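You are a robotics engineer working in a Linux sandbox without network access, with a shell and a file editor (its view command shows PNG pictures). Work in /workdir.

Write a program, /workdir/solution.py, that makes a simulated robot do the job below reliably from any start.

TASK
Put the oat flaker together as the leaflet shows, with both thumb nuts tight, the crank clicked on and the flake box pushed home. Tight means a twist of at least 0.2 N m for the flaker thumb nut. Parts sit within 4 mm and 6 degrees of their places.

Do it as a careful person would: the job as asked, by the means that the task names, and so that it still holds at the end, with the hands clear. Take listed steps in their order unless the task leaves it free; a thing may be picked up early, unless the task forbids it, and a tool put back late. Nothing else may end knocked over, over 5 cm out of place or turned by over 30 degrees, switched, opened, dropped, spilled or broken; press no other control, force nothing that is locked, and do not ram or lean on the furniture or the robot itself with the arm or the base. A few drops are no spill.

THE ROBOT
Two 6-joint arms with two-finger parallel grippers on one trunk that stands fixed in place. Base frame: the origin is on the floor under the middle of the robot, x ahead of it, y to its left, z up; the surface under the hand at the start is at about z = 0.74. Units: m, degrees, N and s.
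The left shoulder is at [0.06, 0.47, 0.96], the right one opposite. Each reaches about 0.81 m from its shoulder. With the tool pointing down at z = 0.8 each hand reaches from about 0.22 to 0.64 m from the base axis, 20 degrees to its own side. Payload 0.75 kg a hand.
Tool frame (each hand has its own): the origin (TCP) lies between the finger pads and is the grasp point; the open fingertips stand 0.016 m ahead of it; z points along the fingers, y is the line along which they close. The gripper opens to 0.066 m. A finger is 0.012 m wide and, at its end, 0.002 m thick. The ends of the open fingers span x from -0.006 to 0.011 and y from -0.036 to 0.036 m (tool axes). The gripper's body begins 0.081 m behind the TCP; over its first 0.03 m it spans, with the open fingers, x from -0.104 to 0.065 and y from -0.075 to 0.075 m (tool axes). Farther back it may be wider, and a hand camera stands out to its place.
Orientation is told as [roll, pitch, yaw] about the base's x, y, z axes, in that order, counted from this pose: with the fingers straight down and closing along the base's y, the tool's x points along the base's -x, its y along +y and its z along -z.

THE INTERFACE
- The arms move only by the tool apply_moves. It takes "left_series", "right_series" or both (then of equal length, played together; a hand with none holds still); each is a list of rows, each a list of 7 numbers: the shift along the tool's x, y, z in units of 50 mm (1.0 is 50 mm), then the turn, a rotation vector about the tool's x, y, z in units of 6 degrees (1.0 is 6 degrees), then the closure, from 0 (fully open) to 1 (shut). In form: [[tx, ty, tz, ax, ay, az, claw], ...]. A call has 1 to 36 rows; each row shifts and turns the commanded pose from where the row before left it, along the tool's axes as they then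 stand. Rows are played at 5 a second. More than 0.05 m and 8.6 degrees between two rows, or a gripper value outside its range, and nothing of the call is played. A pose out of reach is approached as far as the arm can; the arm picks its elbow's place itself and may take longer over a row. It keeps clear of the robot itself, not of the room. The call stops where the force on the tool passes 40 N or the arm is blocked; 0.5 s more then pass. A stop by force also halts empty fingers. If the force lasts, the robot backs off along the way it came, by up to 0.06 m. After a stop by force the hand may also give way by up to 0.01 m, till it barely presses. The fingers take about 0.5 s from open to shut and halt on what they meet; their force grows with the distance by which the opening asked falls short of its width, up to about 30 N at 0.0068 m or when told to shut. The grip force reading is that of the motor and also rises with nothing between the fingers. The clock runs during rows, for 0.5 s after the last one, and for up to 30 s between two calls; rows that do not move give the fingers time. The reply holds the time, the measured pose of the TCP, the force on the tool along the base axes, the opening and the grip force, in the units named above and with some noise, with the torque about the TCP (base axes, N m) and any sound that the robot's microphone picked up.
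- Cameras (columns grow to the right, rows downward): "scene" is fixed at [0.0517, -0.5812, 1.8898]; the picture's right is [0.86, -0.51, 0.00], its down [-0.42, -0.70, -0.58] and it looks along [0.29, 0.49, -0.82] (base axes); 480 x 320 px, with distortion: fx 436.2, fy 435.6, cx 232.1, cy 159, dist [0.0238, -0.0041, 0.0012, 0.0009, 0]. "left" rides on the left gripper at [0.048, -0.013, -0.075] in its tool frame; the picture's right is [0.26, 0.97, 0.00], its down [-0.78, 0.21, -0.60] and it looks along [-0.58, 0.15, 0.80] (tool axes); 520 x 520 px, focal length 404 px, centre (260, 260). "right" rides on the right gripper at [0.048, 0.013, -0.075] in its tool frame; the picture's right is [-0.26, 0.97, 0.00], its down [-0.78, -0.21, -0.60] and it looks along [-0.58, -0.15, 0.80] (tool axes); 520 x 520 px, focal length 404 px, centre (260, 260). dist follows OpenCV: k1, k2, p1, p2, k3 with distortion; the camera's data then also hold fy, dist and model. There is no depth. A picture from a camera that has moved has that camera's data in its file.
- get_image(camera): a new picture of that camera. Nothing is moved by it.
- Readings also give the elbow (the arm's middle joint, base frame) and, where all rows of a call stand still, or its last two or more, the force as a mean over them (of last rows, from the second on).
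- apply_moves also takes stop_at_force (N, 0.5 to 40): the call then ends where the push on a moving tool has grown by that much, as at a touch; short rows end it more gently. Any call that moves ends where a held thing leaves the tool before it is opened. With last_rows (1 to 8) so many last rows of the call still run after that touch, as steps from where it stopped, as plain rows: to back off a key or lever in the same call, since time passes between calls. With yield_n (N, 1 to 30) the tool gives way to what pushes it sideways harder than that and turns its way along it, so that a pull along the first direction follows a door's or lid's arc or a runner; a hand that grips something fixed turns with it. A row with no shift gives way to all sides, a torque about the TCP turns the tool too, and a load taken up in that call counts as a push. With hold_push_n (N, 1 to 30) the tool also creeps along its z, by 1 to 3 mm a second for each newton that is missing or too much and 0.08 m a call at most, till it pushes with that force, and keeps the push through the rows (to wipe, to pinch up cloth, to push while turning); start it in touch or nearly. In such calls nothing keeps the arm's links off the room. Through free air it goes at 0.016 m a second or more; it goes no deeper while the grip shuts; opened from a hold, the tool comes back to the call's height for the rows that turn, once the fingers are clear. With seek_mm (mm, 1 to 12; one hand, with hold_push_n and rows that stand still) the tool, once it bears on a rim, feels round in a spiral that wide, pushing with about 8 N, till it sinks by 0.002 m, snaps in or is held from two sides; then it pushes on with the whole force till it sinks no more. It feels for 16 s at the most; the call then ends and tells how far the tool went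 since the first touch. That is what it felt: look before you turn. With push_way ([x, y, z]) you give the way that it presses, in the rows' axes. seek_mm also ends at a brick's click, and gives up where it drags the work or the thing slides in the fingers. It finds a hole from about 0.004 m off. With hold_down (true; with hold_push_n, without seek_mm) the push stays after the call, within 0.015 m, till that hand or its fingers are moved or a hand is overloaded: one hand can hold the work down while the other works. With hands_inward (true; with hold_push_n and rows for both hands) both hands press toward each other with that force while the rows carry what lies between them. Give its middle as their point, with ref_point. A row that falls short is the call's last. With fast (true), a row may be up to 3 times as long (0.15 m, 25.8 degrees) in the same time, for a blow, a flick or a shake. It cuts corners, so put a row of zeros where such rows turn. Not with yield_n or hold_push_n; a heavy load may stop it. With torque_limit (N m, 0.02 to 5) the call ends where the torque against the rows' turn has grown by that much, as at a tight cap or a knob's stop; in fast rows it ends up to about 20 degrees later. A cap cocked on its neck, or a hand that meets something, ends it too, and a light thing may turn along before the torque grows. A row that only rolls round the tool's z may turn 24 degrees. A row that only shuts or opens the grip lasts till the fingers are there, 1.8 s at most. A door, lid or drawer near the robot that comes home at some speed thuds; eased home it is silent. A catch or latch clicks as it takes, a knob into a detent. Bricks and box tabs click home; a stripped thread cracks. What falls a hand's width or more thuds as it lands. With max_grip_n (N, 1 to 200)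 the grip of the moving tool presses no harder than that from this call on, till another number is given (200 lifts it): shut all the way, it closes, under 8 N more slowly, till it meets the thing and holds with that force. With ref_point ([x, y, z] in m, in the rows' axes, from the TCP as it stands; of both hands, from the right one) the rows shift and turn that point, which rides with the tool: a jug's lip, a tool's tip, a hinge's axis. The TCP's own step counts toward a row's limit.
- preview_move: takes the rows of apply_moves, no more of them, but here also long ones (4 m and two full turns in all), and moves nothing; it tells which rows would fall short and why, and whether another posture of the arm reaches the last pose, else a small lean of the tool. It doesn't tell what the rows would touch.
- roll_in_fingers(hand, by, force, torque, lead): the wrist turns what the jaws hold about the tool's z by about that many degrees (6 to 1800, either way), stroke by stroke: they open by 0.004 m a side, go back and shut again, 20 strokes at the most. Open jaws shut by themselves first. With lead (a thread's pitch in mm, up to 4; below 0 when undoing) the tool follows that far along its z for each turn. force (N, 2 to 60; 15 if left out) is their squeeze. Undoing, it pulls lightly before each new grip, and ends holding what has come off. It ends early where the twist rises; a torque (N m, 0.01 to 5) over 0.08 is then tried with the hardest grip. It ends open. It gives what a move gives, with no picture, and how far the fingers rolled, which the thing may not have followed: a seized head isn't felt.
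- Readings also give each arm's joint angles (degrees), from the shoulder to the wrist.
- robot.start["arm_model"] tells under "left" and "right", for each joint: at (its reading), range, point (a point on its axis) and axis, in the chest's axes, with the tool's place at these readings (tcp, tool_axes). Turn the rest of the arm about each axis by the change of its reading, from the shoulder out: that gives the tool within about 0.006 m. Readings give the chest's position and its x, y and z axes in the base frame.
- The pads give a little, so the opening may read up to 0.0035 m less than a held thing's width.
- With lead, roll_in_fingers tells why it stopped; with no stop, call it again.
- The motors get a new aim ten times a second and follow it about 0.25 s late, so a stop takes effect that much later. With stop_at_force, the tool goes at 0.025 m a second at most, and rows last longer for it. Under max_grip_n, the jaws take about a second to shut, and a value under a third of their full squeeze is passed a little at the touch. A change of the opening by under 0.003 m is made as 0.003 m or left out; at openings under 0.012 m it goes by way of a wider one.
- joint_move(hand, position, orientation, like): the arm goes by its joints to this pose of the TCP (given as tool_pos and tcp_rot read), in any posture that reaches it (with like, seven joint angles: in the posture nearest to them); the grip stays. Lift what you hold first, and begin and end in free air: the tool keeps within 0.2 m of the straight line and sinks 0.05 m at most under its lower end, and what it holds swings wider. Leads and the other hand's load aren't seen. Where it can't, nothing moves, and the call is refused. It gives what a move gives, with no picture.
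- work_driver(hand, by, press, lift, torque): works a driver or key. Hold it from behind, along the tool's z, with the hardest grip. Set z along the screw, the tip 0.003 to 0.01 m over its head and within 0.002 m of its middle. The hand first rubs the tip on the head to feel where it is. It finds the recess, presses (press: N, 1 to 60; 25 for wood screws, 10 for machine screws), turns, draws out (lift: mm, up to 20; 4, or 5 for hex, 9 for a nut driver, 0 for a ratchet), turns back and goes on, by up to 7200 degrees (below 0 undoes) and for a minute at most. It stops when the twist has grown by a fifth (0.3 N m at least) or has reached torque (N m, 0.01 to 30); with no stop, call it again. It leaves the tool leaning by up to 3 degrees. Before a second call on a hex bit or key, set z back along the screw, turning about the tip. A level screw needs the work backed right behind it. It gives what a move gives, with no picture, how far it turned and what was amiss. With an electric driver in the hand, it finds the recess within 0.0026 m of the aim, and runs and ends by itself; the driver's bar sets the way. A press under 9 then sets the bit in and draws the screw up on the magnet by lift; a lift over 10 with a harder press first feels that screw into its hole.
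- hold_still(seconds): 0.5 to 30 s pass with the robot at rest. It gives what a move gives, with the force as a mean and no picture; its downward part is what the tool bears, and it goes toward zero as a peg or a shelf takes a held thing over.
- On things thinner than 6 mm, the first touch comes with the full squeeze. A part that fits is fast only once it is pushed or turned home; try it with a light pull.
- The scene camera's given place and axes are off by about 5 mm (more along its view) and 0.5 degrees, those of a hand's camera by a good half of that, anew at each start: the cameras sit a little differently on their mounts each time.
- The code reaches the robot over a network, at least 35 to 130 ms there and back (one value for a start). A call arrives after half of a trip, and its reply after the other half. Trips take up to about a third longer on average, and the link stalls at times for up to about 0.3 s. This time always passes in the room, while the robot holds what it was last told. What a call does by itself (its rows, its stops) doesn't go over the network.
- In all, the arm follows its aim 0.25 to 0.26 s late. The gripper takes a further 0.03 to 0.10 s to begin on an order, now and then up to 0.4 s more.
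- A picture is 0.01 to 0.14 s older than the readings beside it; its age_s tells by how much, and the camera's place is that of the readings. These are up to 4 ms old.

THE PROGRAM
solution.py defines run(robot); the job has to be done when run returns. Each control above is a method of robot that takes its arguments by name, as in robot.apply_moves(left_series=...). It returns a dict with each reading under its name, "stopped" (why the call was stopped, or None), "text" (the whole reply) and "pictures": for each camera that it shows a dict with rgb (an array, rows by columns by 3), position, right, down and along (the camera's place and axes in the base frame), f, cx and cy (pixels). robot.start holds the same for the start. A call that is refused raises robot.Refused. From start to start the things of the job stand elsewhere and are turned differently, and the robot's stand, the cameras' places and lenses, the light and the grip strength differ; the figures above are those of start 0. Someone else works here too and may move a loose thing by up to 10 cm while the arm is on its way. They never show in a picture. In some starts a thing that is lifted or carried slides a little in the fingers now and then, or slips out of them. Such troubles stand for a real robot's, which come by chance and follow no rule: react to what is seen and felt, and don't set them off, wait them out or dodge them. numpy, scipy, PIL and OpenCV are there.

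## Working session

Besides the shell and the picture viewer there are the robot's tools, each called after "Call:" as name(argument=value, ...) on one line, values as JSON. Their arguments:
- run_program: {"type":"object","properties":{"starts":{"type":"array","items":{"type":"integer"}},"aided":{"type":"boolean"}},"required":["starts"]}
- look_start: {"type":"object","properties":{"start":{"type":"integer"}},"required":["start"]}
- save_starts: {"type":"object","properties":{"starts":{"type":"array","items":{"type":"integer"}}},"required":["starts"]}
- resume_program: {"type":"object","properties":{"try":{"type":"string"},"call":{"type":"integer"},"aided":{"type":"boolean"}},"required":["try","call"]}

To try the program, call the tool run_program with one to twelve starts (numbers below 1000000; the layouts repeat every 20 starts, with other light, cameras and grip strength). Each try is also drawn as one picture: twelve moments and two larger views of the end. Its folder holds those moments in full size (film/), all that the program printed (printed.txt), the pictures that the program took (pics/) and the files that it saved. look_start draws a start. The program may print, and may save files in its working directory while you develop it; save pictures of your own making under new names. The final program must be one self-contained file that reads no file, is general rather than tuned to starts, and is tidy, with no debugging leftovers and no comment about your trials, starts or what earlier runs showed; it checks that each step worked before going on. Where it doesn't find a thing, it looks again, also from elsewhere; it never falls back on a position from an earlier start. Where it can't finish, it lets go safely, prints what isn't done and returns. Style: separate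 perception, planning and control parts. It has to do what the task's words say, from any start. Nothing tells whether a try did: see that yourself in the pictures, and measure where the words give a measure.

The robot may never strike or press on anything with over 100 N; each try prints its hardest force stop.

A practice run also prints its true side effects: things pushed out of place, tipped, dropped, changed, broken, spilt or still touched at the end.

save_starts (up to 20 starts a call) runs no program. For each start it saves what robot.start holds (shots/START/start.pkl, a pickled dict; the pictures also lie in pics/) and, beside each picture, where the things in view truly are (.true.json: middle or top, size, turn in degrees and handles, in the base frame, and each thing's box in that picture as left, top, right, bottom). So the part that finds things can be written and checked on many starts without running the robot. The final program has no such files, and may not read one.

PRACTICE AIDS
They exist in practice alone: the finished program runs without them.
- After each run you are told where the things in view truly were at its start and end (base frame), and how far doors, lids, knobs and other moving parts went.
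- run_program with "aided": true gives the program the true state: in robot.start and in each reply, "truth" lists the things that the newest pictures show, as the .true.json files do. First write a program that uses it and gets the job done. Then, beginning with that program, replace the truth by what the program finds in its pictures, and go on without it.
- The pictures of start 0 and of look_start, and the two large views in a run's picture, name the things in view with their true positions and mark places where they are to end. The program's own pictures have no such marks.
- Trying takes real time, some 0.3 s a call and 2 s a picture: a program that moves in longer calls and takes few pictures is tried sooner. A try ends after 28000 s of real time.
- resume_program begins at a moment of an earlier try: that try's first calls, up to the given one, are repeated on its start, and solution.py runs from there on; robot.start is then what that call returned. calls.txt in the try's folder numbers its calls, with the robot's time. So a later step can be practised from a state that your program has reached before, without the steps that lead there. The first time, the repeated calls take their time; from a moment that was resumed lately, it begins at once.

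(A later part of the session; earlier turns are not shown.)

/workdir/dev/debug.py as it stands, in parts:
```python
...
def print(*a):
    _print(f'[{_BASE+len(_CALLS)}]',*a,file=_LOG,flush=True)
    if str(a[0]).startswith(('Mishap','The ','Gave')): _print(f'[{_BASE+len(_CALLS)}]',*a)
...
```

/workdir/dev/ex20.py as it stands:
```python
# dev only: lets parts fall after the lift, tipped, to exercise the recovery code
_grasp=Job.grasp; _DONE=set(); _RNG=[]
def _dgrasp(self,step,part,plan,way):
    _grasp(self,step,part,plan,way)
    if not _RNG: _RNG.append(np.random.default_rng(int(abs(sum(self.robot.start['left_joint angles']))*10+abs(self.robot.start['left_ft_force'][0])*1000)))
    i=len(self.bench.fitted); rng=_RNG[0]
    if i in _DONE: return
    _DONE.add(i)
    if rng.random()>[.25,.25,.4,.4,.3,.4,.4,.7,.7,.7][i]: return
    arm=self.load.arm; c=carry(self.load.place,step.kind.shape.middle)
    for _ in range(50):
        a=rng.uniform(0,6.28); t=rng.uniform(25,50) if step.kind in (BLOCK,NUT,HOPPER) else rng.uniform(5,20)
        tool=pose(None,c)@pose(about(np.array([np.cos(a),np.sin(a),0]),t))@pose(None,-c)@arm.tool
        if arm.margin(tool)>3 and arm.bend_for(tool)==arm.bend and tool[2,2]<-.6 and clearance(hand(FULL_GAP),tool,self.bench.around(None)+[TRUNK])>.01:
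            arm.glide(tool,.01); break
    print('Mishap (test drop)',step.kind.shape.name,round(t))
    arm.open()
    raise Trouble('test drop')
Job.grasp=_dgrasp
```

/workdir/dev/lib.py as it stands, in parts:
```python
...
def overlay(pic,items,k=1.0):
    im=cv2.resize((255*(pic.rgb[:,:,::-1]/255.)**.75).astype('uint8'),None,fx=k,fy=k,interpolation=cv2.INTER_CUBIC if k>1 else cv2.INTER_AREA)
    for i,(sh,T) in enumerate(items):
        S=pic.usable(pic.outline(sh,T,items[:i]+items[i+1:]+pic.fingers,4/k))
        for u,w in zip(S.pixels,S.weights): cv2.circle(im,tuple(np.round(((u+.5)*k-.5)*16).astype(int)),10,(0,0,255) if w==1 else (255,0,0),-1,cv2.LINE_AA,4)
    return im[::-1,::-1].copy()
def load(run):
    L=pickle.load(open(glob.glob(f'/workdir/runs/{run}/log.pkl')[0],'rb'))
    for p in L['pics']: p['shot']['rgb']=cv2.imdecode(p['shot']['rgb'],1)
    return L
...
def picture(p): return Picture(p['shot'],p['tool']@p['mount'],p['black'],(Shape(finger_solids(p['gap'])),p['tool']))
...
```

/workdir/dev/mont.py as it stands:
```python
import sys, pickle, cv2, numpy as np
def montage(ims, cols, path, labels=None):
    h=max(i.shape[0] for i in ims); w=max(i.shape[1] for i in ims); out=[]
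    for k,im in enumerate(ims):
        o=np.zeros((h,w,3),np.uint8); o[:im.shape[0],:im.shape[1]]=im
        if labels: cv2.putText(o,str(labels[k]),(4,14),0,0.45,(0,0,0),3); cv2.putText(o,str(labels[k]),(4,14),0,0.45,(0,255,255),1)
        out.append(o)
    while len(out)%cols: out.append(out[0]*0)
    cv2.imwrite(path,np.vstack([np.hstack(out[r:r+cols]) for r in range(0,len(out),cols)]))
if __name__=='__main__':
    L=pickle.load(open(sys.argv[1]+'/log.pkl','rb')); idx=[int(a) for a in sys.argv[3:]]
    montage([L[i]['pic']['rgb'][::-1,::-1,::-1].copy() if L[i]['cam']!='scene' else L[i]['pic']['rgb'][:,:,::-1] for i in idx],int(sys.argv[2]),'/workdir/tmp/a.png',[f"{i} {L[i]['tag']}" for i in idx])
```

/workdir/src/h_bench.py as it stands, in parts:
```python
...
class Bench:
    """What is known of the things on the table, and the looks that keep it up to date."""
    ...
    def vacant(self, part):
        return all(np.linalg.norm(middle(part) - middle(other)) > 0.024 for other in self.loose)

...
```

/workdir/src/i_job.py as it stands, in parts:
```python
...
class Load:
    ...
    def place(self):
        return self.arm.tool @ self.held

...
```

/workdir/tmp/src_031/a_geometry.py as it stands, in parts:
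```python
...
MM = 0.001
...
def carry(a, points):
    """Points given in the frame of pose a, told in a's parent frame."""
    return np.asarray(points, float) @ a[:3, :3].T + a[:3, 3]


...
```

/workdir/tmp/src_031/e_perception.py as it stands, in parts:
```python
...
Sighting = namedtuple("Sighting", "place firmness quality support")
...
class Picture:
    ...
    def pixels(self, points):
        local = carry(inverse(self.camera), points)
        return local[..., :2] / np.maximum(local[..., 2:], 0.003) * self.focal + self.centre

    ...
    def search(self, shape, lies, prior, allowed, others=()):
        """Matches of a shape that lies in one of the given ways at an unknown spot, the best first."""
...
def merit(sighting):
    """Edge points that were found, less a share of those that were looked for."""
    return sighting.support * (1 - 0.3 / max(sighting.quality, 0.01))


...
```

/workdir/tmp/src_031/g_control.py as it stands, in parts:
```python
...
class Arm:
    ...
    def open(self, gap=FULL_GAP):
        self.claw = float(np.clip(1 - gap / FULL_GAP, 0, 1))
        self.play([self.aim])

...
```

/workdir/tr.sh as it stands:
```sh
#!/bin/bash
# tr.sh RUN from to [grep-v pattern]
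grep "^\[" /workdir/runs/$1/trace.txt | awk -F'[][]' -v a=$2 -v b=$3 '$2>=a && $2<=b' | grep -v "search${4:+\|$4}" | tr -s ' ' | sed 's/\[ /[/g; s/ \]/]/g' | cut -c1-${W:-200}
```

```bash
cd /workdir
W=170 ./tr.sh 032_start27 280 356 "cam\|held \[\|track cover\|track hopper\|track flake" | head -60
```

```text
[281] pic82 track bearing block q0.00 s0 at [334.9 483. 771.7] 153.8 [0. 0. 0. 0. 0. 0.]
[281] pic82 track bearing block q0.00 s0 at [410.4 521.2 752.6] 64.5 [0. 0. 0. 0. 0. 0.]
[281] loose []
[283] pic83 track bearing block q0.00 s0 at [334.9 483. 771.7] 153.8 [0. 0. 0. 0. 0. 0.]
[283] pic83 track bearing block q0.08 s4 at [405.5 524.1 753.9] 64.7 [-4.8 3. 1.3 -4.5 -6. 0.4]
[283] loose [('hopper', [492, 346, 742]), ('flake box', [466, 480, 742])]
[285] pic84 track bearing block q0.67 s89 at [334.5 482. 775.8] 153.7 [-0.4 -1. 4.1 -10. 5. 0.2]
[285] loose [('flake box', [466, 479, 741]), ('bearing block', [342, 497, 757]), ('cover', [402, 401, 741])]
[285] direct left 300
[285] plan bearing block cost 108 width 56 gap 66 pick z [0.32 0.63 -0.71] x-116 m16 put z [-0. 0.71 -0.71] x90 m40 RELAY [336. 484. 743.] -180
[289] pic85 track bearing block q0.35 s63 at [349. 493.7 759.8] -26.5 [6.9 -3. 2.3 -1.1 1. -0.2]
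[291] pic86 track bearing block q0.34 s74 at [348.7 492.6 760.4] -27.8 [-0.3 -1.2 0.6 -0.2 -0.5 -1.3]
[291] Mishap: the bearing block is no longer where it was.
[299] pic88 track bearing block q0.19 s15 at [344.2 496.7 756.9] -26.6 [2.1 -0. -0.5 0.1 1.6 -0.3]
[299] loose [('cover', [402, 402, 741]), ('flake box', [467, 480, 742]), ('bearing block', [334, 483, 742])]
[301] pic89 track bearing block q0.49 s37 at [335.2 483.4 741.6] 153.8 [0.7 0.7 -0.9 2.7 -0.7 0.2]
[301] loose [('cover', [402, 401, 742]), ('flake box', [467, 479, 741]), ('hopper', [493, 345, 740]), ('bearing block', [338, 468, 753]), ('bearing block', [414, 517, 760
[303] pic90 track bearing block q0.47 s35 at [335. 470.2 751.7] 153.5 [-2.7 2.7 -1.4 1.2 -1.5 0.1]
[303] pic90 track bearing block q0.15 s11 at [412.2 515.8 760.2] -28.7 [-1.4 -0.7 -0. -0.9 4.5 0.1]
[303] loose [('cover', [402, 401, 742]), ('flake box', [466, 479, 742]), ('bearing block', [411, 522, 752]), ('bearing block', [335, 483, 772])]
[305] pic91 track bearing block q0.57 s55 at [408.9 525.4 753.3] 64.2 [-1.7 3.9 1.1 2.3 4.1 -0.6]
[305] pic91 track bearing block q0.49 s65 at [335.5 483.4 770.] 154.2 [0.7 0.7 -2. 6. -2. 0.2]
[305] loose [('cover', [402, 401, 742]), ('hopper', [494, 345, 739]), ('flake box', [467, 479, 742]), ('bearing block', [409, 525, 753]), ('bearing block', [335, 483, 742
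[305] direct left 300
[305] plan bearing block cost 279 width 56 gap 66 pick z [-0.59 0.31 -0.75] x-25 m16 put z [-0. 0.64 -0.77] x90 m43 RELAY [307. 422. 743.] -180
[309] pic92 track bearing block q0.04 s3 at [414.2 518.5 746.] 64.6 [5.3 -6.9 -7.3 6.5 4.4 0.8]
[309] Mishap: the bearing block is no longer where it was.
[317] pic94 track bearing block q0.26 s19 at [408.8 520.9 753.] 64.7 [-0.1 -4.5 -0.3 -0.3 -0.1 0.5]
[317] pic94 track bearing block q0.56 s40 at [334.4 483.6 741.5] 153.6 [-0.4 0.6 -0.8 -0.2 -0.7 -0.7]
[317] loose [('cover', [401, 402, 742]), ('flake box', [466, 479, 743]), ('bearing block', [410, 520, 752]), ('bearing block', [335, 483, 773])]
[319] pic95 track bearing block q0.66 s102 at [407.2 513.6 753.1] 64.4 [-2.5 -6. 0.8 -1.5 -0.7 -0.2]
[319] pic95 track bearing block q0.60 s87 at [334.4 482.3 777.5] 153.8 [-0.3 -0.5 4.3 -7.8 4.9 0.]
[319] loose [('flake box', [465, 479, 742]), ('bearing block', [341, 497, 753]), ('cover', [401, 401, 741]), ('bearing block', [407, 514, 753])]
[319] direct left 300
[319] plan bearing block cost 106 width 56 gap 66 pick z [0.31 0.61 -0.72] x-116 m15 put z [-0. 0.71 -0.71] x90 m40 RELAY [335. 484. 743.] -180
[323] pic96 track bearing block q0.36 s66 at [348.7 494. 759.9] -25.9 [7.7 -2.7 6.5 0.1 1.4 0.4]
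[325] pic97 track bearing block q0.31 s69 at [348.9 492.8 760.1] -27.9 [0.2 -1.2 0.2 -0.7 -1.2 -2.]
[325] Mishap: the bearing block is no longer where it was.
[333] pic99 track bearing block q0.25 s20 at [345.5 497.5 752.2] -26.4 [4.5 0.8 -1.2 1.1 2.3 -0.]
[333] pic99 track bearing block q0.15 s10 at [409.2 513.9 755.4] 60.8 [1.9 0.4 2.4 4.7 3. -3.6]
[333] loose [('cover', [403, 401, 740]), ('flake box', [466, 479, 742]), ('bearing block', [479, 740, 771]), ('bearing block', [328, 472, 758])]
[335] pic100 track bearing block q0.00 s0 at [479.6 741.1 771.5] -128.3 [0.3 1.1 0.3 -0.2 0.2 -0.1]
[335] pic100 track bearing block q0.00 s0 at [328.3 472.1 757.6] 83.6 [0. 0. 0. 0. 0. 0.]
[335] loose []
[337] pic101 track bearing block q0.45 s34 at [332.2 470.1 757.1] 97.2 [4. -2. -0.5 -7.1 6. 0.6]
[337] loose [('cover', [402, 402, 742]), ('flake box', [466, 479, 743]), ('bearing block', [411, 522, 751]), ('bearing block', [335, 483, 773])]
[339] pic102 track bearing block q0.22 s15 at [411.5 522.2 751.6] 64.3 [0.3 0.5 0.5 -1. 0.4 -0.3]
[339] pic102 track bearing block q0.66 s84 at [334.6 482.2 777.2] 153.6 [-0.4 -0.6 4.4 -9.3 5.8 0.1]
[339] loose [('flake box', [466, 479, 742]), ('cover', [402, 401, 741]), ('bearing block', [335, 482, 777])]
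[339] direct left 300
[339] plan bearing block cost 135 width 25 gap 47 pick z [0.68 -0.3 -0.67] x150 m19 put z [0.35 0.61 -0.71] x60 m33 RELAY [327. 471. 770.] -120
[343] pic103 track bearing block q0.26 s49 at [337.4 479.5 771.2] 154.4 [2.8 -2.7 -6.1 -1.7 2. 0.9]
[343] Mishap: the bearing block is no longer where it was.
[346] >> apply_moves left hand out of reach, approached as far as the arm can: row 4 (row 4: the arm would meet the robot's body; short by 0.008 m and 0.0 degrees)
[346] Mishap: the left arm was held up on its way.
[349] >> apply_moves left hand out of reach, approached as far as the arm can: row 1 (row 1: the arm would meet the robot's body; short by 0.008 m and 1.0 degrees)
[349] Mishap: the left arm was held up on its way.
[349] Gave up, as the left arm was held up on its way. Not fitted: bearing block, cover, thumb nut, thumb nut, hopper, crank, flake box.
[352] >> apply_moves left hand out of reach, approached as far as the arm can: row 1 (row 1: the arm would meet the robot's body; short by 0.008 m and 1.0 degrees)
[352] Mishap: the left arm was held up on its way.
```

```bash
cd /workdir/dev && cat > t19.py <<'E'
from lib import *
def crop(pic,items,c,k=3,size=390):
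    im=overlay(pic,items,k)[::-1,::-1]; x,y=(pic.pixels(c)*k).astype(int); im=np.pad(im,((900,900),(900,900),(0,0)))
    return cv2.resize(im[y+640:y+1160,x+640:x+1160][::-1,::-1],(size,size),interpolation=cv2.INTER_AREA)
if __name__=='__main__':
    L=load(sys.argv[1]); kind=eval(sys.argv[2]); ims=[]; labs=[]; spot=np.array(eval(sys.argv[3]))*MM
    for n in map(int,sys.argv[4:]):
        p=L['pics'][n]; pic=picture(p)
        S=[Sighting(*f['result']) for f in p['fits'] if f['name']==kind.shape.name and f['result']]
        S=sorted([s for s in S if np.linalg.norm(carry(s.place,kind.shape.middle)[:2]-spot)<.03],key=merit,reverse=True)
        ims.append(crop(pic,[],np.r_[spot,.758])); labs.append(str(n))
        for s in (S+S+S)[:3]:
            ims.append(crop(pic,[(kind.shape,s.place)],np.r_[spot,.758])); labs.append(f'q{s.quality:.2f} s{s.support:.0f} m{merit(s):.0f} up{np.round(s.place[2,:3],2)}')
    montage(ims,4,'/workdir/tmp/a.jpg',labs)
E
python t19.py 032_start27 BLOCK "(335,483)" 84 95 102
```

```text
(no output)
```

View /workdir/tmp/a.jpg

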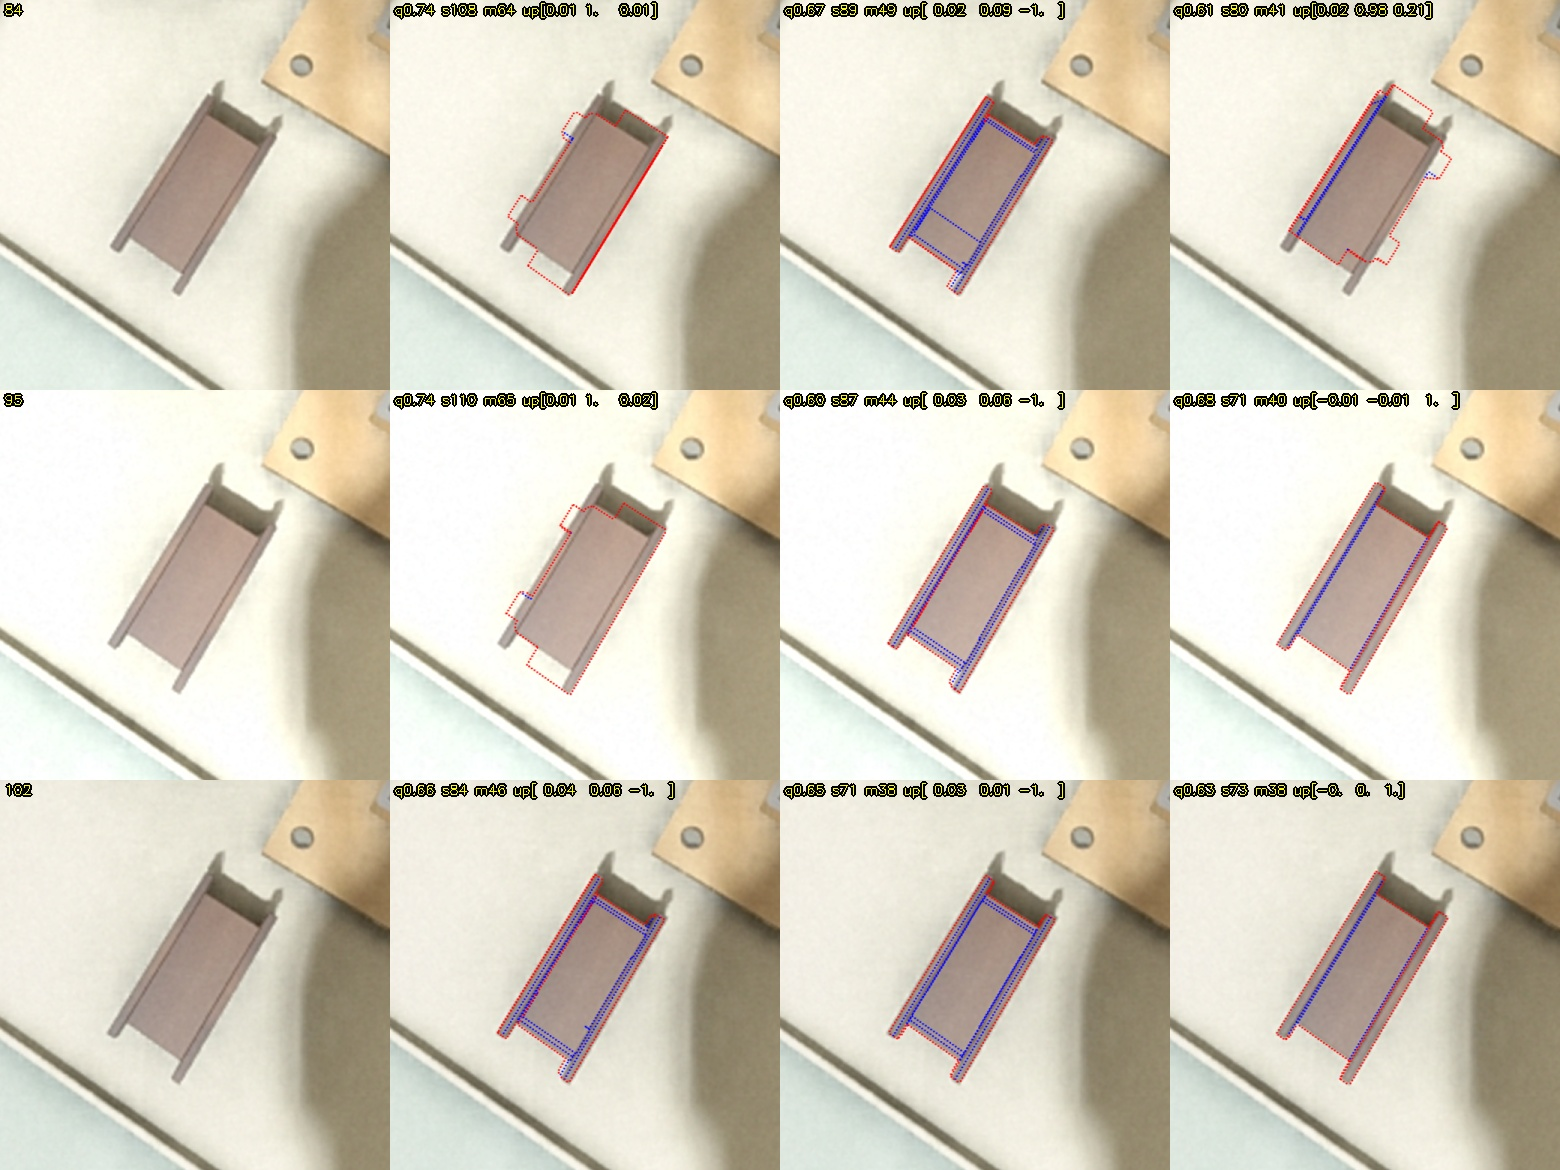

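```bash
cd /workdir
cd dev; python - <<'E'
from lib import *
for run,side,a,b in (('032_start27','left',340,352),('032_start31','left',1083,1092)):
    L=load(run)
    for i,(n,kw,r) in enumerate(L['calls']):
        if a<=i+1<=b and side+'_joint angles' in r and (side+'_series' in kw or kw.get('hand')==side): print(i+1,n,r[side+'_tool_pos'],r[side+'_tcp_rot'],r[side+'_joint angles'],r[side+'_elbow'])
print(L['start']['arm_model']['left']['range'])
E
W=190 ../tr.sh 032_start31 1080 1095 "cam\|held \[\|track"; grep -h ">>" ../runs/03[12]*/trace.txt | grep -v "heard\|torque\|twist" | sed 's/^\[[0-9]*\] *//; s/[0-9.]\+/N/g' | cut -c1-150 | sort | uniq -c | sort -rn | head
```

```text
340 apply_moves [0.3619, 0.483, 0.9708] [-5.4, 18.6, -10.3] [-3.1, 4.7, 0.0, 103.8, 1.0, 90.9, -12.7] [0.1441, 0.4749, 1.254]
341 apply_moves [0.2936, 0.5103, 0.9667] [9.6, -51.2, -33.0] [-47.9, -37.0, 0.0, 156.0, 61.2, 56.7, -110.4] [-0.029, 0.3711, 1.2351]
342 apply_moves [0.291, 0.524, 0.818] [9.4, -47.9, -30.2] [-48.4, 8.1, 0.0, 165.9, -71.1, -46.4, -0.9] [0.1271, 0.546, 1.249]
344 apply_moves [0.2914, 0.523, 0.8181] [9.2, -48.0, -30.0] [-48.1, 8.1, 0.0, 165.9, -70.9, -46.4, -0.7] [0.1281, 0.545, 1.2491]
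345 apply_moves [0.2911, 0.5216, 0.818] [8.5, -48.0, -29.7] [-48.0, 8.1, 0.0, 165.9, -71.4, -46.4, -0.1] [0.1281, 0.545, 1.2491]
346 apply_moves [0.2765, 0.5286, 0.8347] [6.4, -49.8, -27.1] [-56.6, 2.3, 0.0, 166.6, -84.9, -48.2, 9.1] [0.0991, 0.5299, 1.2569]
347 apply_moves [0.2772, 0.53, 0.8375] [7.1, -50.1, -27.4] [-56.7, 1.5, 0.0, 166.6, -84.9, -48.3, 9.4] [0.0971, 0.5261, 1.258]
348 apply_moves [0.2771, 0.5299, 0.8375] [7.1, -50.1, -27.4] [-56.7, 1.5, 0.0, 166.7, -84.9, -48.3, 9.4] [0.0971, 0.5261, 1.258]
349 apply_moves [0.2756, 0.5311, 0.8408] [6.7, -50.4, -26.7] [-57.8, 0.4, 0.0, 166.7, -86.8, -48.7, 11.3] [0.0928, 0.5219, 1.26]
350 apply_moves [0.2754, 0.532, 0.8425] [7.1, -50.8, -27.0] [-58.4, 0.1, 0.0, 166.7, -87.3, -49.2, 11.3] [0.0911, 0.5209, 1.2599]
351 apply_moves [0.2754, 0.532, 0.8426] [7.1, -50.8, -27.0] [-58.4, 0.1, 0.0, 166.7, -87.3, -49.2, 11.3] [0.0911, 0.5209, 1.2599]
352 apply_moves [0.2746, 0.5333, 0.8444] [7.5, -50.9, -27.2] [-59.0, -0.7, 0.0, 166.7, -88.2, -49.3, 11.9] [0.089, 0.5181, 1.2609]
1083 apply_moves [0.406, 0.3389, 1.0144] [-2.8, 10.6, -31.9] [20.4, 9.9, 0.0, 86.8, 0.7, 94.3, -11.3] [0.163, 0.432, 1.2452]
1085 apply_moves [0.4058, 0.3391, 1.0144] [-2.8, 10.6, -31.9] [20.4, 9.8, 0.0, 86.9, 0.6, 94.3, -11.3] [0.163, 0.432, 1.2452]
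1086 apply_moves [0.4726, 0.3305, 1.0057] [-4.9, -43.9, -10.1] [19.4, -7.4, 0.0, 120.2, -3.8, 23.3, 10.1] [0.0789, 0.463, 1.2648]
1087 apply_moves [0.4757, 0.3299, 0.8983] [-6.7, -44.1, -9.0] [18.6, 5.3, 0.0, 129.8, 0.4, 0.5, 6.4] [0.142, 0.4419, 1.253]
1088 apply_moves [0.4755, 0.3299, 0.8978] [-6.8, -44.0, -8.9] [18.6, 5.3, 0.0, 129.8, 0.9, 0.4, 6.1] [0.143, 0.4418, 1.2528]
1090 joint_move [0.4752, 0.3301, 0.8973] [-6.6, -43.9, -9.2] [18.6, 5.3, 0.0, 129.9, 1.3, 0.5, 5.5] [0.143, 0.4418, 1.2528]
1091 apply_moves [0.473, 0.3271, 1.0043] [-7.4, -43.6, -9.3] [18.7, -7.1, 0.0, 120.1, 2.2, 22.9, 4.7] [0.081, 0.4631, 1.2651]
1092 apply_moves [0.3235, 0.4198, 1.0496] [-2.8, 1.5, 2.4] [8.6, -16.5, 0.0, 109.5, 3.0, 88.0, 10.8] [0.032, 0.4738, 1.2649]
[[-175.0, 175.0], [-104.0, 70.0], [0.0, 0.0], [2.0, 178.0], [-175.0, 175.0], [-105.0, 126.0], [-175.0, 175.0]]
[1082] loose [('flake box', [551, 302, 743])]
[1084] loose [('flake box', [551, 300, 742])]
[1084] direct left 68
[1084] plan flake box cost 68 width 53 gap 66 pick z [0.68 -0.21 -0.7] x164 m6 put z [0.71 0.03 -0.71] x-177 m23 
[1087] >> apply_moves left hand out of reach, approached as far as the arm can: row 4 (row 4: the arm can't take that pose from this posture; short by 0.011 m and 0.0 degrees)
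[1087] Mishap: the left arm was held up on its way.
      8 >> apply_moves left hand out of reach, approached as far as the arm can: row N (row N: the arm would meet the robot's body; short by N m and N degrees
      3 >> apply_moves the left tool went since the first touch: [-N, N, -N] / stopped in row N (left hand): it sank and bears again, or is held from two side
      2 >> apply_moves the right tool went since the first touch: [-N, N, -N] / stopped in row N (right hand): it sank and bears again, or is held from two si
      2 >> apply_moves the left tool went since the first touch: [N, N, -N] / stopped in row N (left hand): it sank and bears again, or is held from two sides
      2 >> apply_moves stopped in row N (left hand): the held thing left the tool; the commanded pose is now the measured one
      1 >> apply_moves the right tool went since the first touch: [N, N, -N] / stopped in row N (right hand): it sank and bears again, or is held from two sid
      1 >> apply_moves the left tool went since the first touch: [-N, -N, -N]
      1 >> apply_moves left hand out of reach, approached as far as the arm can: row N (row N: the arm can't take that pose from this posture; short by N m an
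```

```bash
cd /workdir; cd dev; python - <<'E'
from lib import *
for d in sorted(glob.glob('/workdir/runs/03[01]_start*')):
    L=pickle.load(open(d+'/log.pkl','rb'))
    print(d[-2:],[max(r[s+'_joint angles'][3] for n,kw,r in L['calls'] if s+'_joint angles' in r) for s in ('left','right')],end='; ')
E
echo; W=170 ../tr.sh 032_start24 40 75 "cam\|held \[" | head -30;  W=170 ../tr.sh 032_start24 690 730 "cam\|held \[\|twist" | head -24; W=170 ../tr.sh 032_start37 925 975 "cam\|held \[\|shove" | head -24
```

```text
20 [143.8, 133.1]; 21 [143.6, 144.9]; 22 [148.3, 135.4]; 23 [138.2, 143.3]; 24 [153.3, 143.5]; 26 [151.2, 138.3]; 27 [146.7, 133.8]; 28 [141.8, 130.0]; 31 [133.3, 144.7]; 32 [149.0, 129.9]; 33 [147.2, 145.9]; 34 [133.2, 146.7]; 25 [144.2, 136.6]; 29 [132.4, 135.6]; 30 [147.7, 128.0]; 35 [151.5, 118.5]; 36 [139.3, 138.9]; 37 [143.0, 131.8]; 38 [155.3, 139.6]; 39 [149.1, 132.7]; 41 [143.6, 134.1]; 44 [145.1, 134.5]; 
[52] dragged 18 [-112.38 -4.77 3.9] [10.6 -5.2 -10.1] 0.0193
[57] pic14 track frame q0.24 s104 at [424.3 34.7 742.5] 3.8 [2.6 4.2 2.4 -0.1 -0.4 3.3]
[57] Mishap: the frame is not where it was.
[65] pic16 track frame q0.67 s403 at [432.4 28.5 741.2] -5.4 [-0.2 -0.3 0.9 -0. 0.1 -0.2]
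[67] pic17 track frame q0.64 s408 at [429.7 28.4 740.6] -5.2 [-2.2 -0.8 0.4 0.1 0.2 0.1]
[69] pic18 track frame q0.70 s375 at [433.6 27.7 741.7] -5.6 [2.3 -0.4 1.3 -0.1 -0.1 -0.1]
[71] pic19 track frame q0.68 s381 at [432.2 27.8 740.] -5.5 [0.3 -0. -0.2 -0. 0. 0.1]
[73] pic20 track frame q0.72 s445 at [430.9 27.6 740.1] -5.4 [-1. -0.3 -0. -0. 0.3 0.1]
[75] pic21 track frame q0.72 s379 at [432.4 27. 740.5] -5.6 [0.3 -0.9 0.3 -0. -0.1 -0.1]
[705] pic151 track flaker q0.47 s240 at [434.5 12.9 738.5] -8.7 [5.3 -11.7 -1.1 0.2 0.2 -3.]
[705] pic151 track thumb nut q0.60 s83 at [467.7 -31.7 871.8] -8.7 [-0.2 -1.7 -1. -0.4 -0.1 0.]
[705] nut 16 0.6 [-4.9 -3.9 0.1]
[709] >> apply_moves stopped in row 18 (right hand): the torque grew by the amount asked; the commanded pose is now the measured one
[713] pic152 track flaker q0.19 s103 at [437.2 16.3 737.5] -5.9 [8. -8.3 -2.1 0.4 -0.9 -0.2]
[713] Mishap: the thumb nut is not seen on its stud.
[722] pic153 track flaker q0.61 s445 at [437.6 12.3 738.3] -8.6 [8.4 -12.3 -1.4 -0.1 -0.1 -2.9]
[722] pic153 track flaker q0.61 s445 at [437.6 12.3 738.3] -8.6 [8.4 -12.3 -1.4 -0.1 -0.1 -2.9]
[724] pic154 track flaker q0.66 s479 at [435.2 12.3 738.5] -8.7 [-2.2 -0.3 -1.1 0. 0.2 -0.1]
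[724] pic154 track thumb nut q0.80 s49 at [467.8 -31.3 871.3] -9.2 [-0.8 -1. -0.1 -1.2 0.6 -0.5]
[724] pic154 track thumb nut q0.76 s47 at [466.9 -31.9 872.6] -8.4 [-1.8 -1.6 -5.8 -0.3 -0.2 0.3]
[724] pic154 track thumb nut q0.19 s13 at [466.3 -33.7 890.7] -9.0 [-2.4 -3.4 -2.7 3.5 -6.9 -0.]
[724] inspect thumb nut 0 [-0.5 -0.9 -0.3 -1.1 0.3 -0.1] [0. 0. 0. 0. 0. 0.]
[724] strokes right 30 70
[728] pic155 track flaker q0.51 s286 at [434.6 12.7 738.3] -8.6 [-2.8 0.1 -1.3 0.2 0.4 0.]
[728] pic155 track thumb nut q0.58 s55 at [468.6 -31.9 871.7] -8.6 [0.1 -1.7 -6.3 -0.3 -0.1 0.]
[728] nut 0 0.7 [4.2 2.6 0.7]
[925] advance [-63.2 0.2 1.8 0.6 0.3 -0.6] [-1.3 2.3 0.]
[926] advance [-59.9 -1.2 0.5 -0.3 0.5 -0.2] [-1.2 3.2 0.5]
[927] advance [-55.1 -1.1 1.7 0.5 0.1 -0.3] [-1. 3.4 0.4]
[928] advance [-49.9 -1.3 1.9 -0.2 0.4 -0.3] [-0.7 2. -3.7]
[929] advance [-45.7 -0.2 0.5 0.4 0.2 -0.5] [-1.4 2.6 1.7]
[930] advance [-43.4 0.4 0.5 -0. 0.2 0.1] [-0.9 2.5 0.8]
[931] advance [-40.2 -1.3 5.7 0. -0.2 -0.2] [0. -1.5 -3.4]
[932] pic204 track flake box q0.53 s176 at [373.6 25.8 759.8] -0.4 [0. 0.1 0.3 0. -0.2 0.3]
[932] pic204 track flaker q0.29 s147 at [416.2 26.5 739.6] -0.3 [-1.4 -0.2 -0.5 0. 0.2 0.1]
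[933] pic205 track flaker q0.58 s339 at [420.1 24.9 738.7] -1.2 [2.5 -1.8 -1.4 -0.1 0. -0.8]
[933] pic205 track flake box q0.51 s31 at [376.1 24.5 758.7] -1.3 [0. -0.1 0.3 0. 0.1 -0.1]
[933] gauged [-39.1 -1.2 7. -0. -0.5 0.] [0. -1.5 -3.4]
[936] touch [0.18 -0.68 -0.71]
[940] pic206 track flaker q0.65 s24 at [417.3 24.1 742.7] -1.1 [1.5 -0.1 3. -0.3 0. -0.1]
[940] Mishap: the frame is not where it was.
[948] pic207 track flaker q0.56 s471 at [416.3 24.8 739.4] -1.1 [0.5 0.5 -0.2 0.2 -0.3 -0.]
[948] pic207 track flaker q0.56 s471 at [416.3 24.8 739.4] -1.1 [0.5 0.5 -0.2 0.2 -0.3 -0.]
[950] pic208 track flaker q0.51 s378 at [416.9 24.1 739.8] -1.0 [1.2 -0.4 0.1 0.1 -0.2 0.]
[950] pic208 track flake box q0.50 s52 at [377.2 25.4 756.1] -0.3 [7.2 0.5 1. 1.2 0.5 0.7]
[950] pic208 track flake box q0.09 s6 at [411.8 22.5 753.8] -3.4 [-0.2 -1.6 1.1 1.6 -0.1 -2.4]
[950] pic208 track flake box q0.09 s16 at [314.5 26.1 755.8] -0.3 [-2.7 0.3 -2.2 4.2 0.6 0.7]
[950] inspect flake box 0 [6.7 0.8 1.4 1.1 0.8 0.6] [-42. 0. 3. 0. 0. 0.]
[950] touch [0.18 -0.68 -0.71]
[953] pic209 track flaker q0.67 s34 at [418.7 22.6 742.6] -1.1 [3. -1.8 3. -0.4 -0. 0.]
```

```bash
cd /workdir && for d in runs/03[012]_start*; do echo -n "${d: -10} "; grep -A1 "touch \[" $d/trace.txt | grep -v "^--" | tr -s ' ' | sed 's/\[[0-9]*\] //; s/pic[0-9]* track flaker//; s/\] [-0-9.]* \[.*/]/' | tr '\n' ' '; echo; done | grep touch | cut -c1-200; grep " nut [0-9]" -B2 runs/032_start24/trace.txt | grep "flaker\| nut [0-9]" | tail -22 | tr -s ' ' | cut -c1-130
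```

```text
30_start20 touch [ 0. -0.94 -0.34] 1  q0.53 s351 at [433.5 1.1 740.3] touch [ 0.57 0. -0.82] 1  q0.44 s278 at [434. 1.8 739.2] 
30_start21 touch [ 0. -0.94 -0.34] 1  q0.55 s363 at [428.8 -1.7 738.5] touch [ 0. 0.94 -0.34] 1  q0.61 s422 at [429.4 -0.4 737.5] touch [ 0. -0.94 -0.34] 1  q0.51 s342 at [432.1 -0.8 739.2] touch [ 0.
30_start22 touch [ 0. -0.94 -0.34] 1  q0.59 s403 at [434.8 -5.6 740.5] touch [ 0.57 0. -0.82] 1  q0.46 s313 at [439.5 -7. 738.7] 
30_start23 touch [ 0. -0.94 -0.34] 1  q0.56 s366 at [438.5 5.5 741.1] touch [ 0.57 0. -0.82] 1  q0.44 s299 at [438.8 7.8 739.9] 
30_start24 touch [ 0. -0.94 -0.34] 1  q0.61 s409 at [407.1 -28.5 740.3] touch [ 0.29 -0.5 -0.82] 1  q0.59 s109 at [412.7 -30.3 740.5] 
30_start26 touch [ 0. -0.94 -0.34] 1  q0.56 s379 at [421.6 -13.8 739.7] touch [ 0.21 -0.79 -0.57] 1  q0.70 s57 at [426.3 -17.3 741.4] 
30_start27 touch [ 0. -0.94 -0.34] 1  q0.63 s436 at [416.9 15. 739.6] touch [ 0.5 0. -0.87] 1  q0.44 s244 at [420.6 14.3 741. ] 
30_start28 touch [ 0. -0.94 -0.34] 1  q0.58 s370 at [456.3 4.8 743.6] touch [ 0.64 0. -0.77] 1  q0.49 s332 at [453.3 9.2 738.7] 
30_start31 touch [ 0. -0.94 -0.34] 1  q0.51 s352 at [434. -10. 742.3] touch [ 0.57 0. -0.82] 1  q0.41 s237 at [437.9 -8. 742.2] 
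30_start32 touch [ 0. -0.94 -0.34] 1  q0.58 s362 at [446.4 3.2 741. ] touch [ 0.64 0. -0.77] 1  q0.47 s322 at [446.9 3.9 739.4] 
30_start33 touch [ 0. -0.94 -0.34] 1  q0.52 s328 at [430.5 3.9 739.8] touch [ 0.57 0. -0.82] 1  q0.43 s267 at [429.3 5. 739.3] 
30_start34 touch [ 0. -0.94 -0.34] 1  q0.57 s372 at [421.2 -2.9 740.4] touch [ 0.5 0. -0.87] 1  q0.43 s243 at [423.1 -2.6 740.6] 
31_start25 touch [ 0. -0.94 -0.34]  q0.58 s377 at [424. -5.5 739.5] touch [ 0.57 0. -0.82]  q0.48 s321 at [425.7 -7. 739.4] 
31_start29 touch [ 0. -0.91 -0.42]  q0.54 s359 at [433.2 -4.6 739.9] touch [ 0.57 0. -0.82]  q0.47 s279 at [435.5 -3.7 738.9] 
31_start30 touch [ 0. -0.94 -0.34]  q0.52 s343 at [438.7 38.9 740.1] touch [ 0.57 0. -0.82]  q0.39 s243 at [439.7 38.1 739. ] 
31_start36 touch [ 0. -0.94 -0.34]  q0.47 s308 at [432.6 -18.5 741.3] touch [ 0.57 0. -0.82]  q0.44 s286 at [433.2 -17.9 738.9] 
31_start38 touch [ 0. -0.94 -0.34]  q0.51 s332 at [437.8 -9. 740.3] touch [ 0.57 0. -0.82]  q0.45 s282 at [440.2 -8. 740.1] 
31_start39 touch [ 0. -0.94 -0.34]  q0.54 s349 at [436.7 6.2 739.7] touch [ 0.57 0. -0.82]  q0.45 s307 at [437.2 6.1 739.7] 
31_start41 touch [ 0. -0.94 -0.34]  q0.51 s330 at [433.6 -0.8 739.7] touch [ 0.57 0. -0.82]  q0.43 s256 at [436.8 -0.8 740.1] 
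31_start44 touch [ 0. -0.94 -0.34]  q0.50 s334 at [419.1 3.7 740.3] touch [ 0.5 0. -0.87]  q0.43 s242 at [422.9 4.2 741.6] 
32_start24 touch [ 0. -0.94 -0.34]  q0.60 s403 at [433.8 10. 739.3] touch [ 0.57 0. -0.82]  q0.46 s275 at [437.4 9.2 741.1] 
32_start30 touch [ 0. -0.94 -0.34]  q0.52 s333 at [434.3 32.5 741.3] touch [ 0.57 0. -0.82]  q0.45 s277 at [434.9 35. 739.1] 
32_start31 touch [ 0. -0.94 -0.34]  q0.51 s316 at [432. 22.6 741.7] touch [ 0.57 0. -0.82]  q0.39 s229 at [436.9 23.8 742.8] 
32_start37 touch [ 0. -0.94 -0.34]  q0.57 s369 at [418.1 25.3 742.2] touch [ 0.18 -0.68 -0.71]  q0.65 s24 at [417.3 24.1 742.7] touch [ 0.18 -0.68 -0.71]  q0.67 s34 at [418.7 22.6 742.6] touch [ 0.18 
[531] nut 8 2.7 [ 3.3 -3.4 -0.9]
[550] pic132 track flaker q0.67 s197 at [427.4 23.9 739.4] -5.6 [-1.8 -0.7 -0.2 -0. -0. 0.1]
[550] nut 12 0.4 [ 4.3 -4.9 -1.1]
[558] pic133 track flaker q0.67 s190 at [427.3 24.2 739.5] -5.6 [-1.9 -0.4 -0.1 -0. 0. 0.1]
[558] nut 13 0.2 [ 2.7 -4.2 0.4]
[613] pic146 track flaker q0.56 s280 at [426.7 24.8 738.4] -5.5 [-2.5 0.2 -1.3 0.1 0.3 0.2]
[613] nut 0 6.2 [2.8 2.7 1.4]
[621] pic147 track flaker q0.53 s244 at [427.6 23.5 738.5] -5.3 [-1.6 -1.1 -1.1 0.1 0.2 0.4]
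[621] nut 1 5.6 [-5.1 -4.2 -0.6]
[639] pic148 track flaker q0.53 s250 at [429.3 21.9 738.5] -5.8 [ 0.1 -2.7 -1.2 0.1 0.2 -0.1]
[639] nut 4 4.7 [-5.9 -3.8 -1.1]
[664] pic149 track flaker q0.48 s244 at [430.1 20.4 738.6] -6.1 [ 0.9 -4.3 -1. 0.1 0.2 -0.4]
[664] nut 8 3.2 [-4.5 -4.7 -0.3]
[686] pic150 track flaker q0.50 s266 at [431.1 18.6 738.4] -7.1 [ 1.9 -6. -1.3 0.1 0.2 -1.4]
[686] nut 12 1.6 [-3.7 -3. -0.7]
[705] pic151 track flaker q0.47 s240 at [434.5 12.9 738.5] -8.7 [ 5.3 -11.7 -1.1 0.2 0.2 -3. ]
[705] nut 16 0.6 [-4.9 -3.9 0.1]
[724] inspect thumb nut 0 [-0.5 -0.9 -0.3 -1.1 0.3 -0.1] [0. 0. 0. 0. 0. 0.]
[728] pic155 track flaker q0.51 s286 at [434.6 12.7 738.3] -8.6 [-2.8 0.1 -1.3 0.2 0.4 0. ]
[728] nut 0 0.7 [4.2 2.6 0.7]
[737] pic156 track flaker q0.51 s306 at [434.4 12.7 738.5] -8.7 [-3. 0.1 -1.1 0.2 0.2 -0.1]
[737] nut 1 0.2 [-2.5 -2.3 -1. ]
```

```bash
cd /workdir; for r in "35 205 240" "35 280 376" "35 596 612" "36 180 296" "29 360 440" "29 921 935"; do set -- $r; echo "== $r"; W=175 ./tr.sh 032_start$1 $2 $3 "cam\|held \[\|track\|advance\|gauged\|lined\|CHECK\|twist\|loose \[\]" | sed "s/('cover', [^)]*), //; s/('flake box', [^)]*), //; s/bearing //g" | grep -v "loose" ; done
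```

```text
== 35 205 240
[206] Mishap: the block is no longer where it was.
[220] direct left 109
[220] plan block cost 109 width 25 gap 39 pick z [-0.17 -0. -0.98] x1 m7 put z [0.17 0. -0.98] x-180 m10 
[232] at grip [0.47 -0.69 -0.75 -0.17 -0.14 -0.36]
[236] Mishap (test drop) block 46
[237] Mishap: test drop.
== 35 280 376
[280] sought [0.3 -0.1 -0.6 -0.8 0.6 0.2] [1.3 -3.1 2.6]
[287] inspect block None [0.4 -0.9 -0.6 -1.8 0.2 0.1] [0. 0. 0. 0. 0. 0.]
[294] direct left 300
[294] plan block cost 126 width 56 gap 66 pick z [-0.43 -0.42 -0.8] x44 m24 put z [-0.38 0.66 -0.64] x120 m27 RELAY [325. 312. 756.] -150
[309] at grip [2.76 3.02 1.87 -0.29 -0.24 0.61]
[322] direct left 300
[322] plan block cost 88 width 56 gap 66 pick z [0.29 -0.53 -0.8] x119 m13 put z [-0. 0.64 -0.77] x90 m35 RELAY [323. 324. 744.] -180
[333] at grip [0.23 -0.3 0.89 -0.06 -0.22 0.13]
[360] direct left 300
[360] plan block cost 114 width 56 gap 66 pick z [0. -0.73 -0.68] x89 m17 put z [-0.61 0.35 -0.71] x150 m25 RELAY [330. 322. 744.] -120
[372] at grip [0.5 0.18 0.52 0.01 0.12 0.04]
[373] Mishap: the block is not in the fingers.
== 35 596 612
[606] inspect thumb nut None [-0.4 -0.1 0.3 -0.2 -0.6 -0.3] [0. 0. 0. 0. 0. 0.]
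[611] direct right 300
[611] direct left 300
[611] Mishap: no way to hold the thumb nut was found.
== 36 180 296
[190] inspect long roller None [-0.9 -1.1 0.2 -0.8 0.4 0.1] [0. 0. 0. 0. 0. 0.]
[199] direct left 90
[199] plan block cost 90 width 25 gap 47 pick z [-0.64 -0.06 -0.77] x5 m15 put z [0.64 0. -0.77] x-180 m5 
[211] at grip [1.21 0.26 0.26 0.07 -0.2 0.21]
[215] Mishap (test drop) block 28
[216] Mishap: test drop.
[232] direct left 300
[232] direct right 300
[232] Mishap: no way to hold the block was found.
[241] direct left 300
[241] direct right 300
[241] Mishap: no way to hold the block was found.
[250] direct left 300
[250] direct right 300
[250] Mishap: no way to hold the block was found.
[271] direct left 95
[271] plan block cost 95 width 25 gap 47 pick z [0.64 0.07 -0.77] x-175 m31 put z [0.64 0. -0.77] x-180 m5 
[277] Mishap: the block is no longer where it was.
[291] direct left 300
[291] plan block cost 297 width 56 gap 66 pick z [0.03 -0.71 -0.7] x-89 m35 put z [0.77 -0. -0.64] x180 m20 RELAY [334. 184. 743.] 90
[295] Mishap: the block is no longer where it was.
[295] Gave up, as the block is no longer where it was. Not fitted: block, block, cover, thumb nut, thumb nut, hopper, crank, flake box.
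== 29 360 440
[360] at grip [0.61 0.04 -0.29 0.16 -0.16 0.14]
[373] direct left -4
[373] plan block cost -4 width 25 gap 47 pick z [-0.02 -0. -1.] x-60 m18 put z [0. 0. -1.] x-174 m11 
[377] Mishap: the block is no longer where it was.
[391] direct left 300
[391] plan block cost 91 width 56 gap 66 pick z [-0.53 -0.27 -0.8] x30 m17 put z [-0. -0.64 -0.77] x-90 m27 RELAY [421. 158. 743.] 0
[395] Mishap: the block is no longer where it was.
[405] direct left 300
[405] plan block cost 92 width 56 gap 66 pick z [-0.52 -0.27 -0.81] x30 m17 put z [-0. -0.64 -0.77] x-90 m27 RELAY [421. 158. 743.] 0
[409] Mishap: the block is no longer where it was.
[421] direct left -4
[421] plan block cost -4 width 25 gap 47 pick z [0.01 0.01 -1.] x-61 m12 put z [0. 0. -1.] x-174 m11 
[432] at grip [0.52 -0.15 -0.13 0.1 0.13 0.24]
== 29 921 935
[921] Mishap (test drop) hopper 39
[922] Mishap: test drop.
[934] direct left 300
[934] direct right 300
[934] Mishap: no way to hold the hopper was found.
```

```bash
cd /workdir && for r in "35 607 611" "36 226 232" "29 929 934"; do set -- $r; W=230 ./tr.sh 032_start$1 $2 $3 "cam\|flaker\|direct\|Mish" | tail -5; done; cd dev; python - <<'E'
import cv2,re
from mont import montage
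ims=[];labs=[]
for run,call in (('35',611),('36',232),('29',934),('35',294),('35',322),('35',360)):
    n=[re.search(r'pic(\d+)',l)[1] for l in open(f'/workdir/runs/032_start{run}/trace.txt') if l.startswith(f'[{call}]') and ' pic' in l and re.search(r'pic(\d+)',l)][-1]
    import glob
    from lib import load
    p=load('032_start'+run)['pics'][int(n)]
    ims.append((255*(p['shot']['rgb'][::-1,::-1,::-1]/255.)**.75).astype('uint8')); labs.append(f'{run} {n}')
montage(ims,3,'/workdir/tmp/a.jpg',labs)
E
```

```text
[609] pic146 track crank q0.72 s62 at [413.7 -93.8 754.5] -10.1 [0.3 0.1 -0.1 0. -0. -0.1]
[609] loose [('crank', [414, -94, 755]), ('thumb nut', [325, -184, 758])]
[611] pic147 track thumb nut q0.65 s28 at [324.7 -182.6 757.] -170.4 [-0. 1. -0.7 4.2 0.6 0.3]
[611] pic147 track crank q0.75 s74 at [413.3 -93.4 754.6] -10.0 [-0.3 0.4 -0.1 -0. 0. 0.1]
[611] loose [('crank', [413, -93, 755]), ('thumb nut', [325, -181, 753]), ('thumb nut', [198, -145, 757])]
[232] pic66 track bearing block q0.30 s4 at [426.1 247.6 755.2] -164.5 [0.7 -4.1 0. 0. -0.3 0.3]
[232] pic66 track cover q0.59 s153 at [433.5 149.9 742.6] 5.5 [0.1 -0.5 -0.4 -0.1 -0.1 -0.1]
[232] pic66 track hopper q0.59 s55 at [541.7 147.2 740.6] 95.7 [-0.4 -1.2 -0.3 -0.2 -0.3 0.3]
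[232] pic66 track flake box q0.64 s37 at [448.7 250. 744.] 4.8 [0.3 -0.6 -0.4 0.1 0. -0.3]
[232] loose [('cover', [433, 150, 743]), ('bearing block', [346, 168, 752]), ('bearing block', [344, 126, 754])]
[932] pic213 track flake box q0.80 s120 at [539.3 273. 745.6] -0.2 [-0.4 -0.1 0.1 0. 0. 0.1]
[932] loose [('hopper', [622, 133, 756]), ('flake box', [539, 273, 746])]
[934] pic214 track hopper q0.66 s134 at [623.3 134. 753.5] -89.9 [1.6 0.8 -2.3 -0.1 1.2 -0.4]
[934] pic214 track flake box q0.71 s74 at [539.8 272.9 744.7] -0.5 [0.5 -0. -1. 0.1 -0.1 -0.3]
[934] loose [('hopper', [623, 134, 753]), ('flake box', [540, 274, 743])]
```

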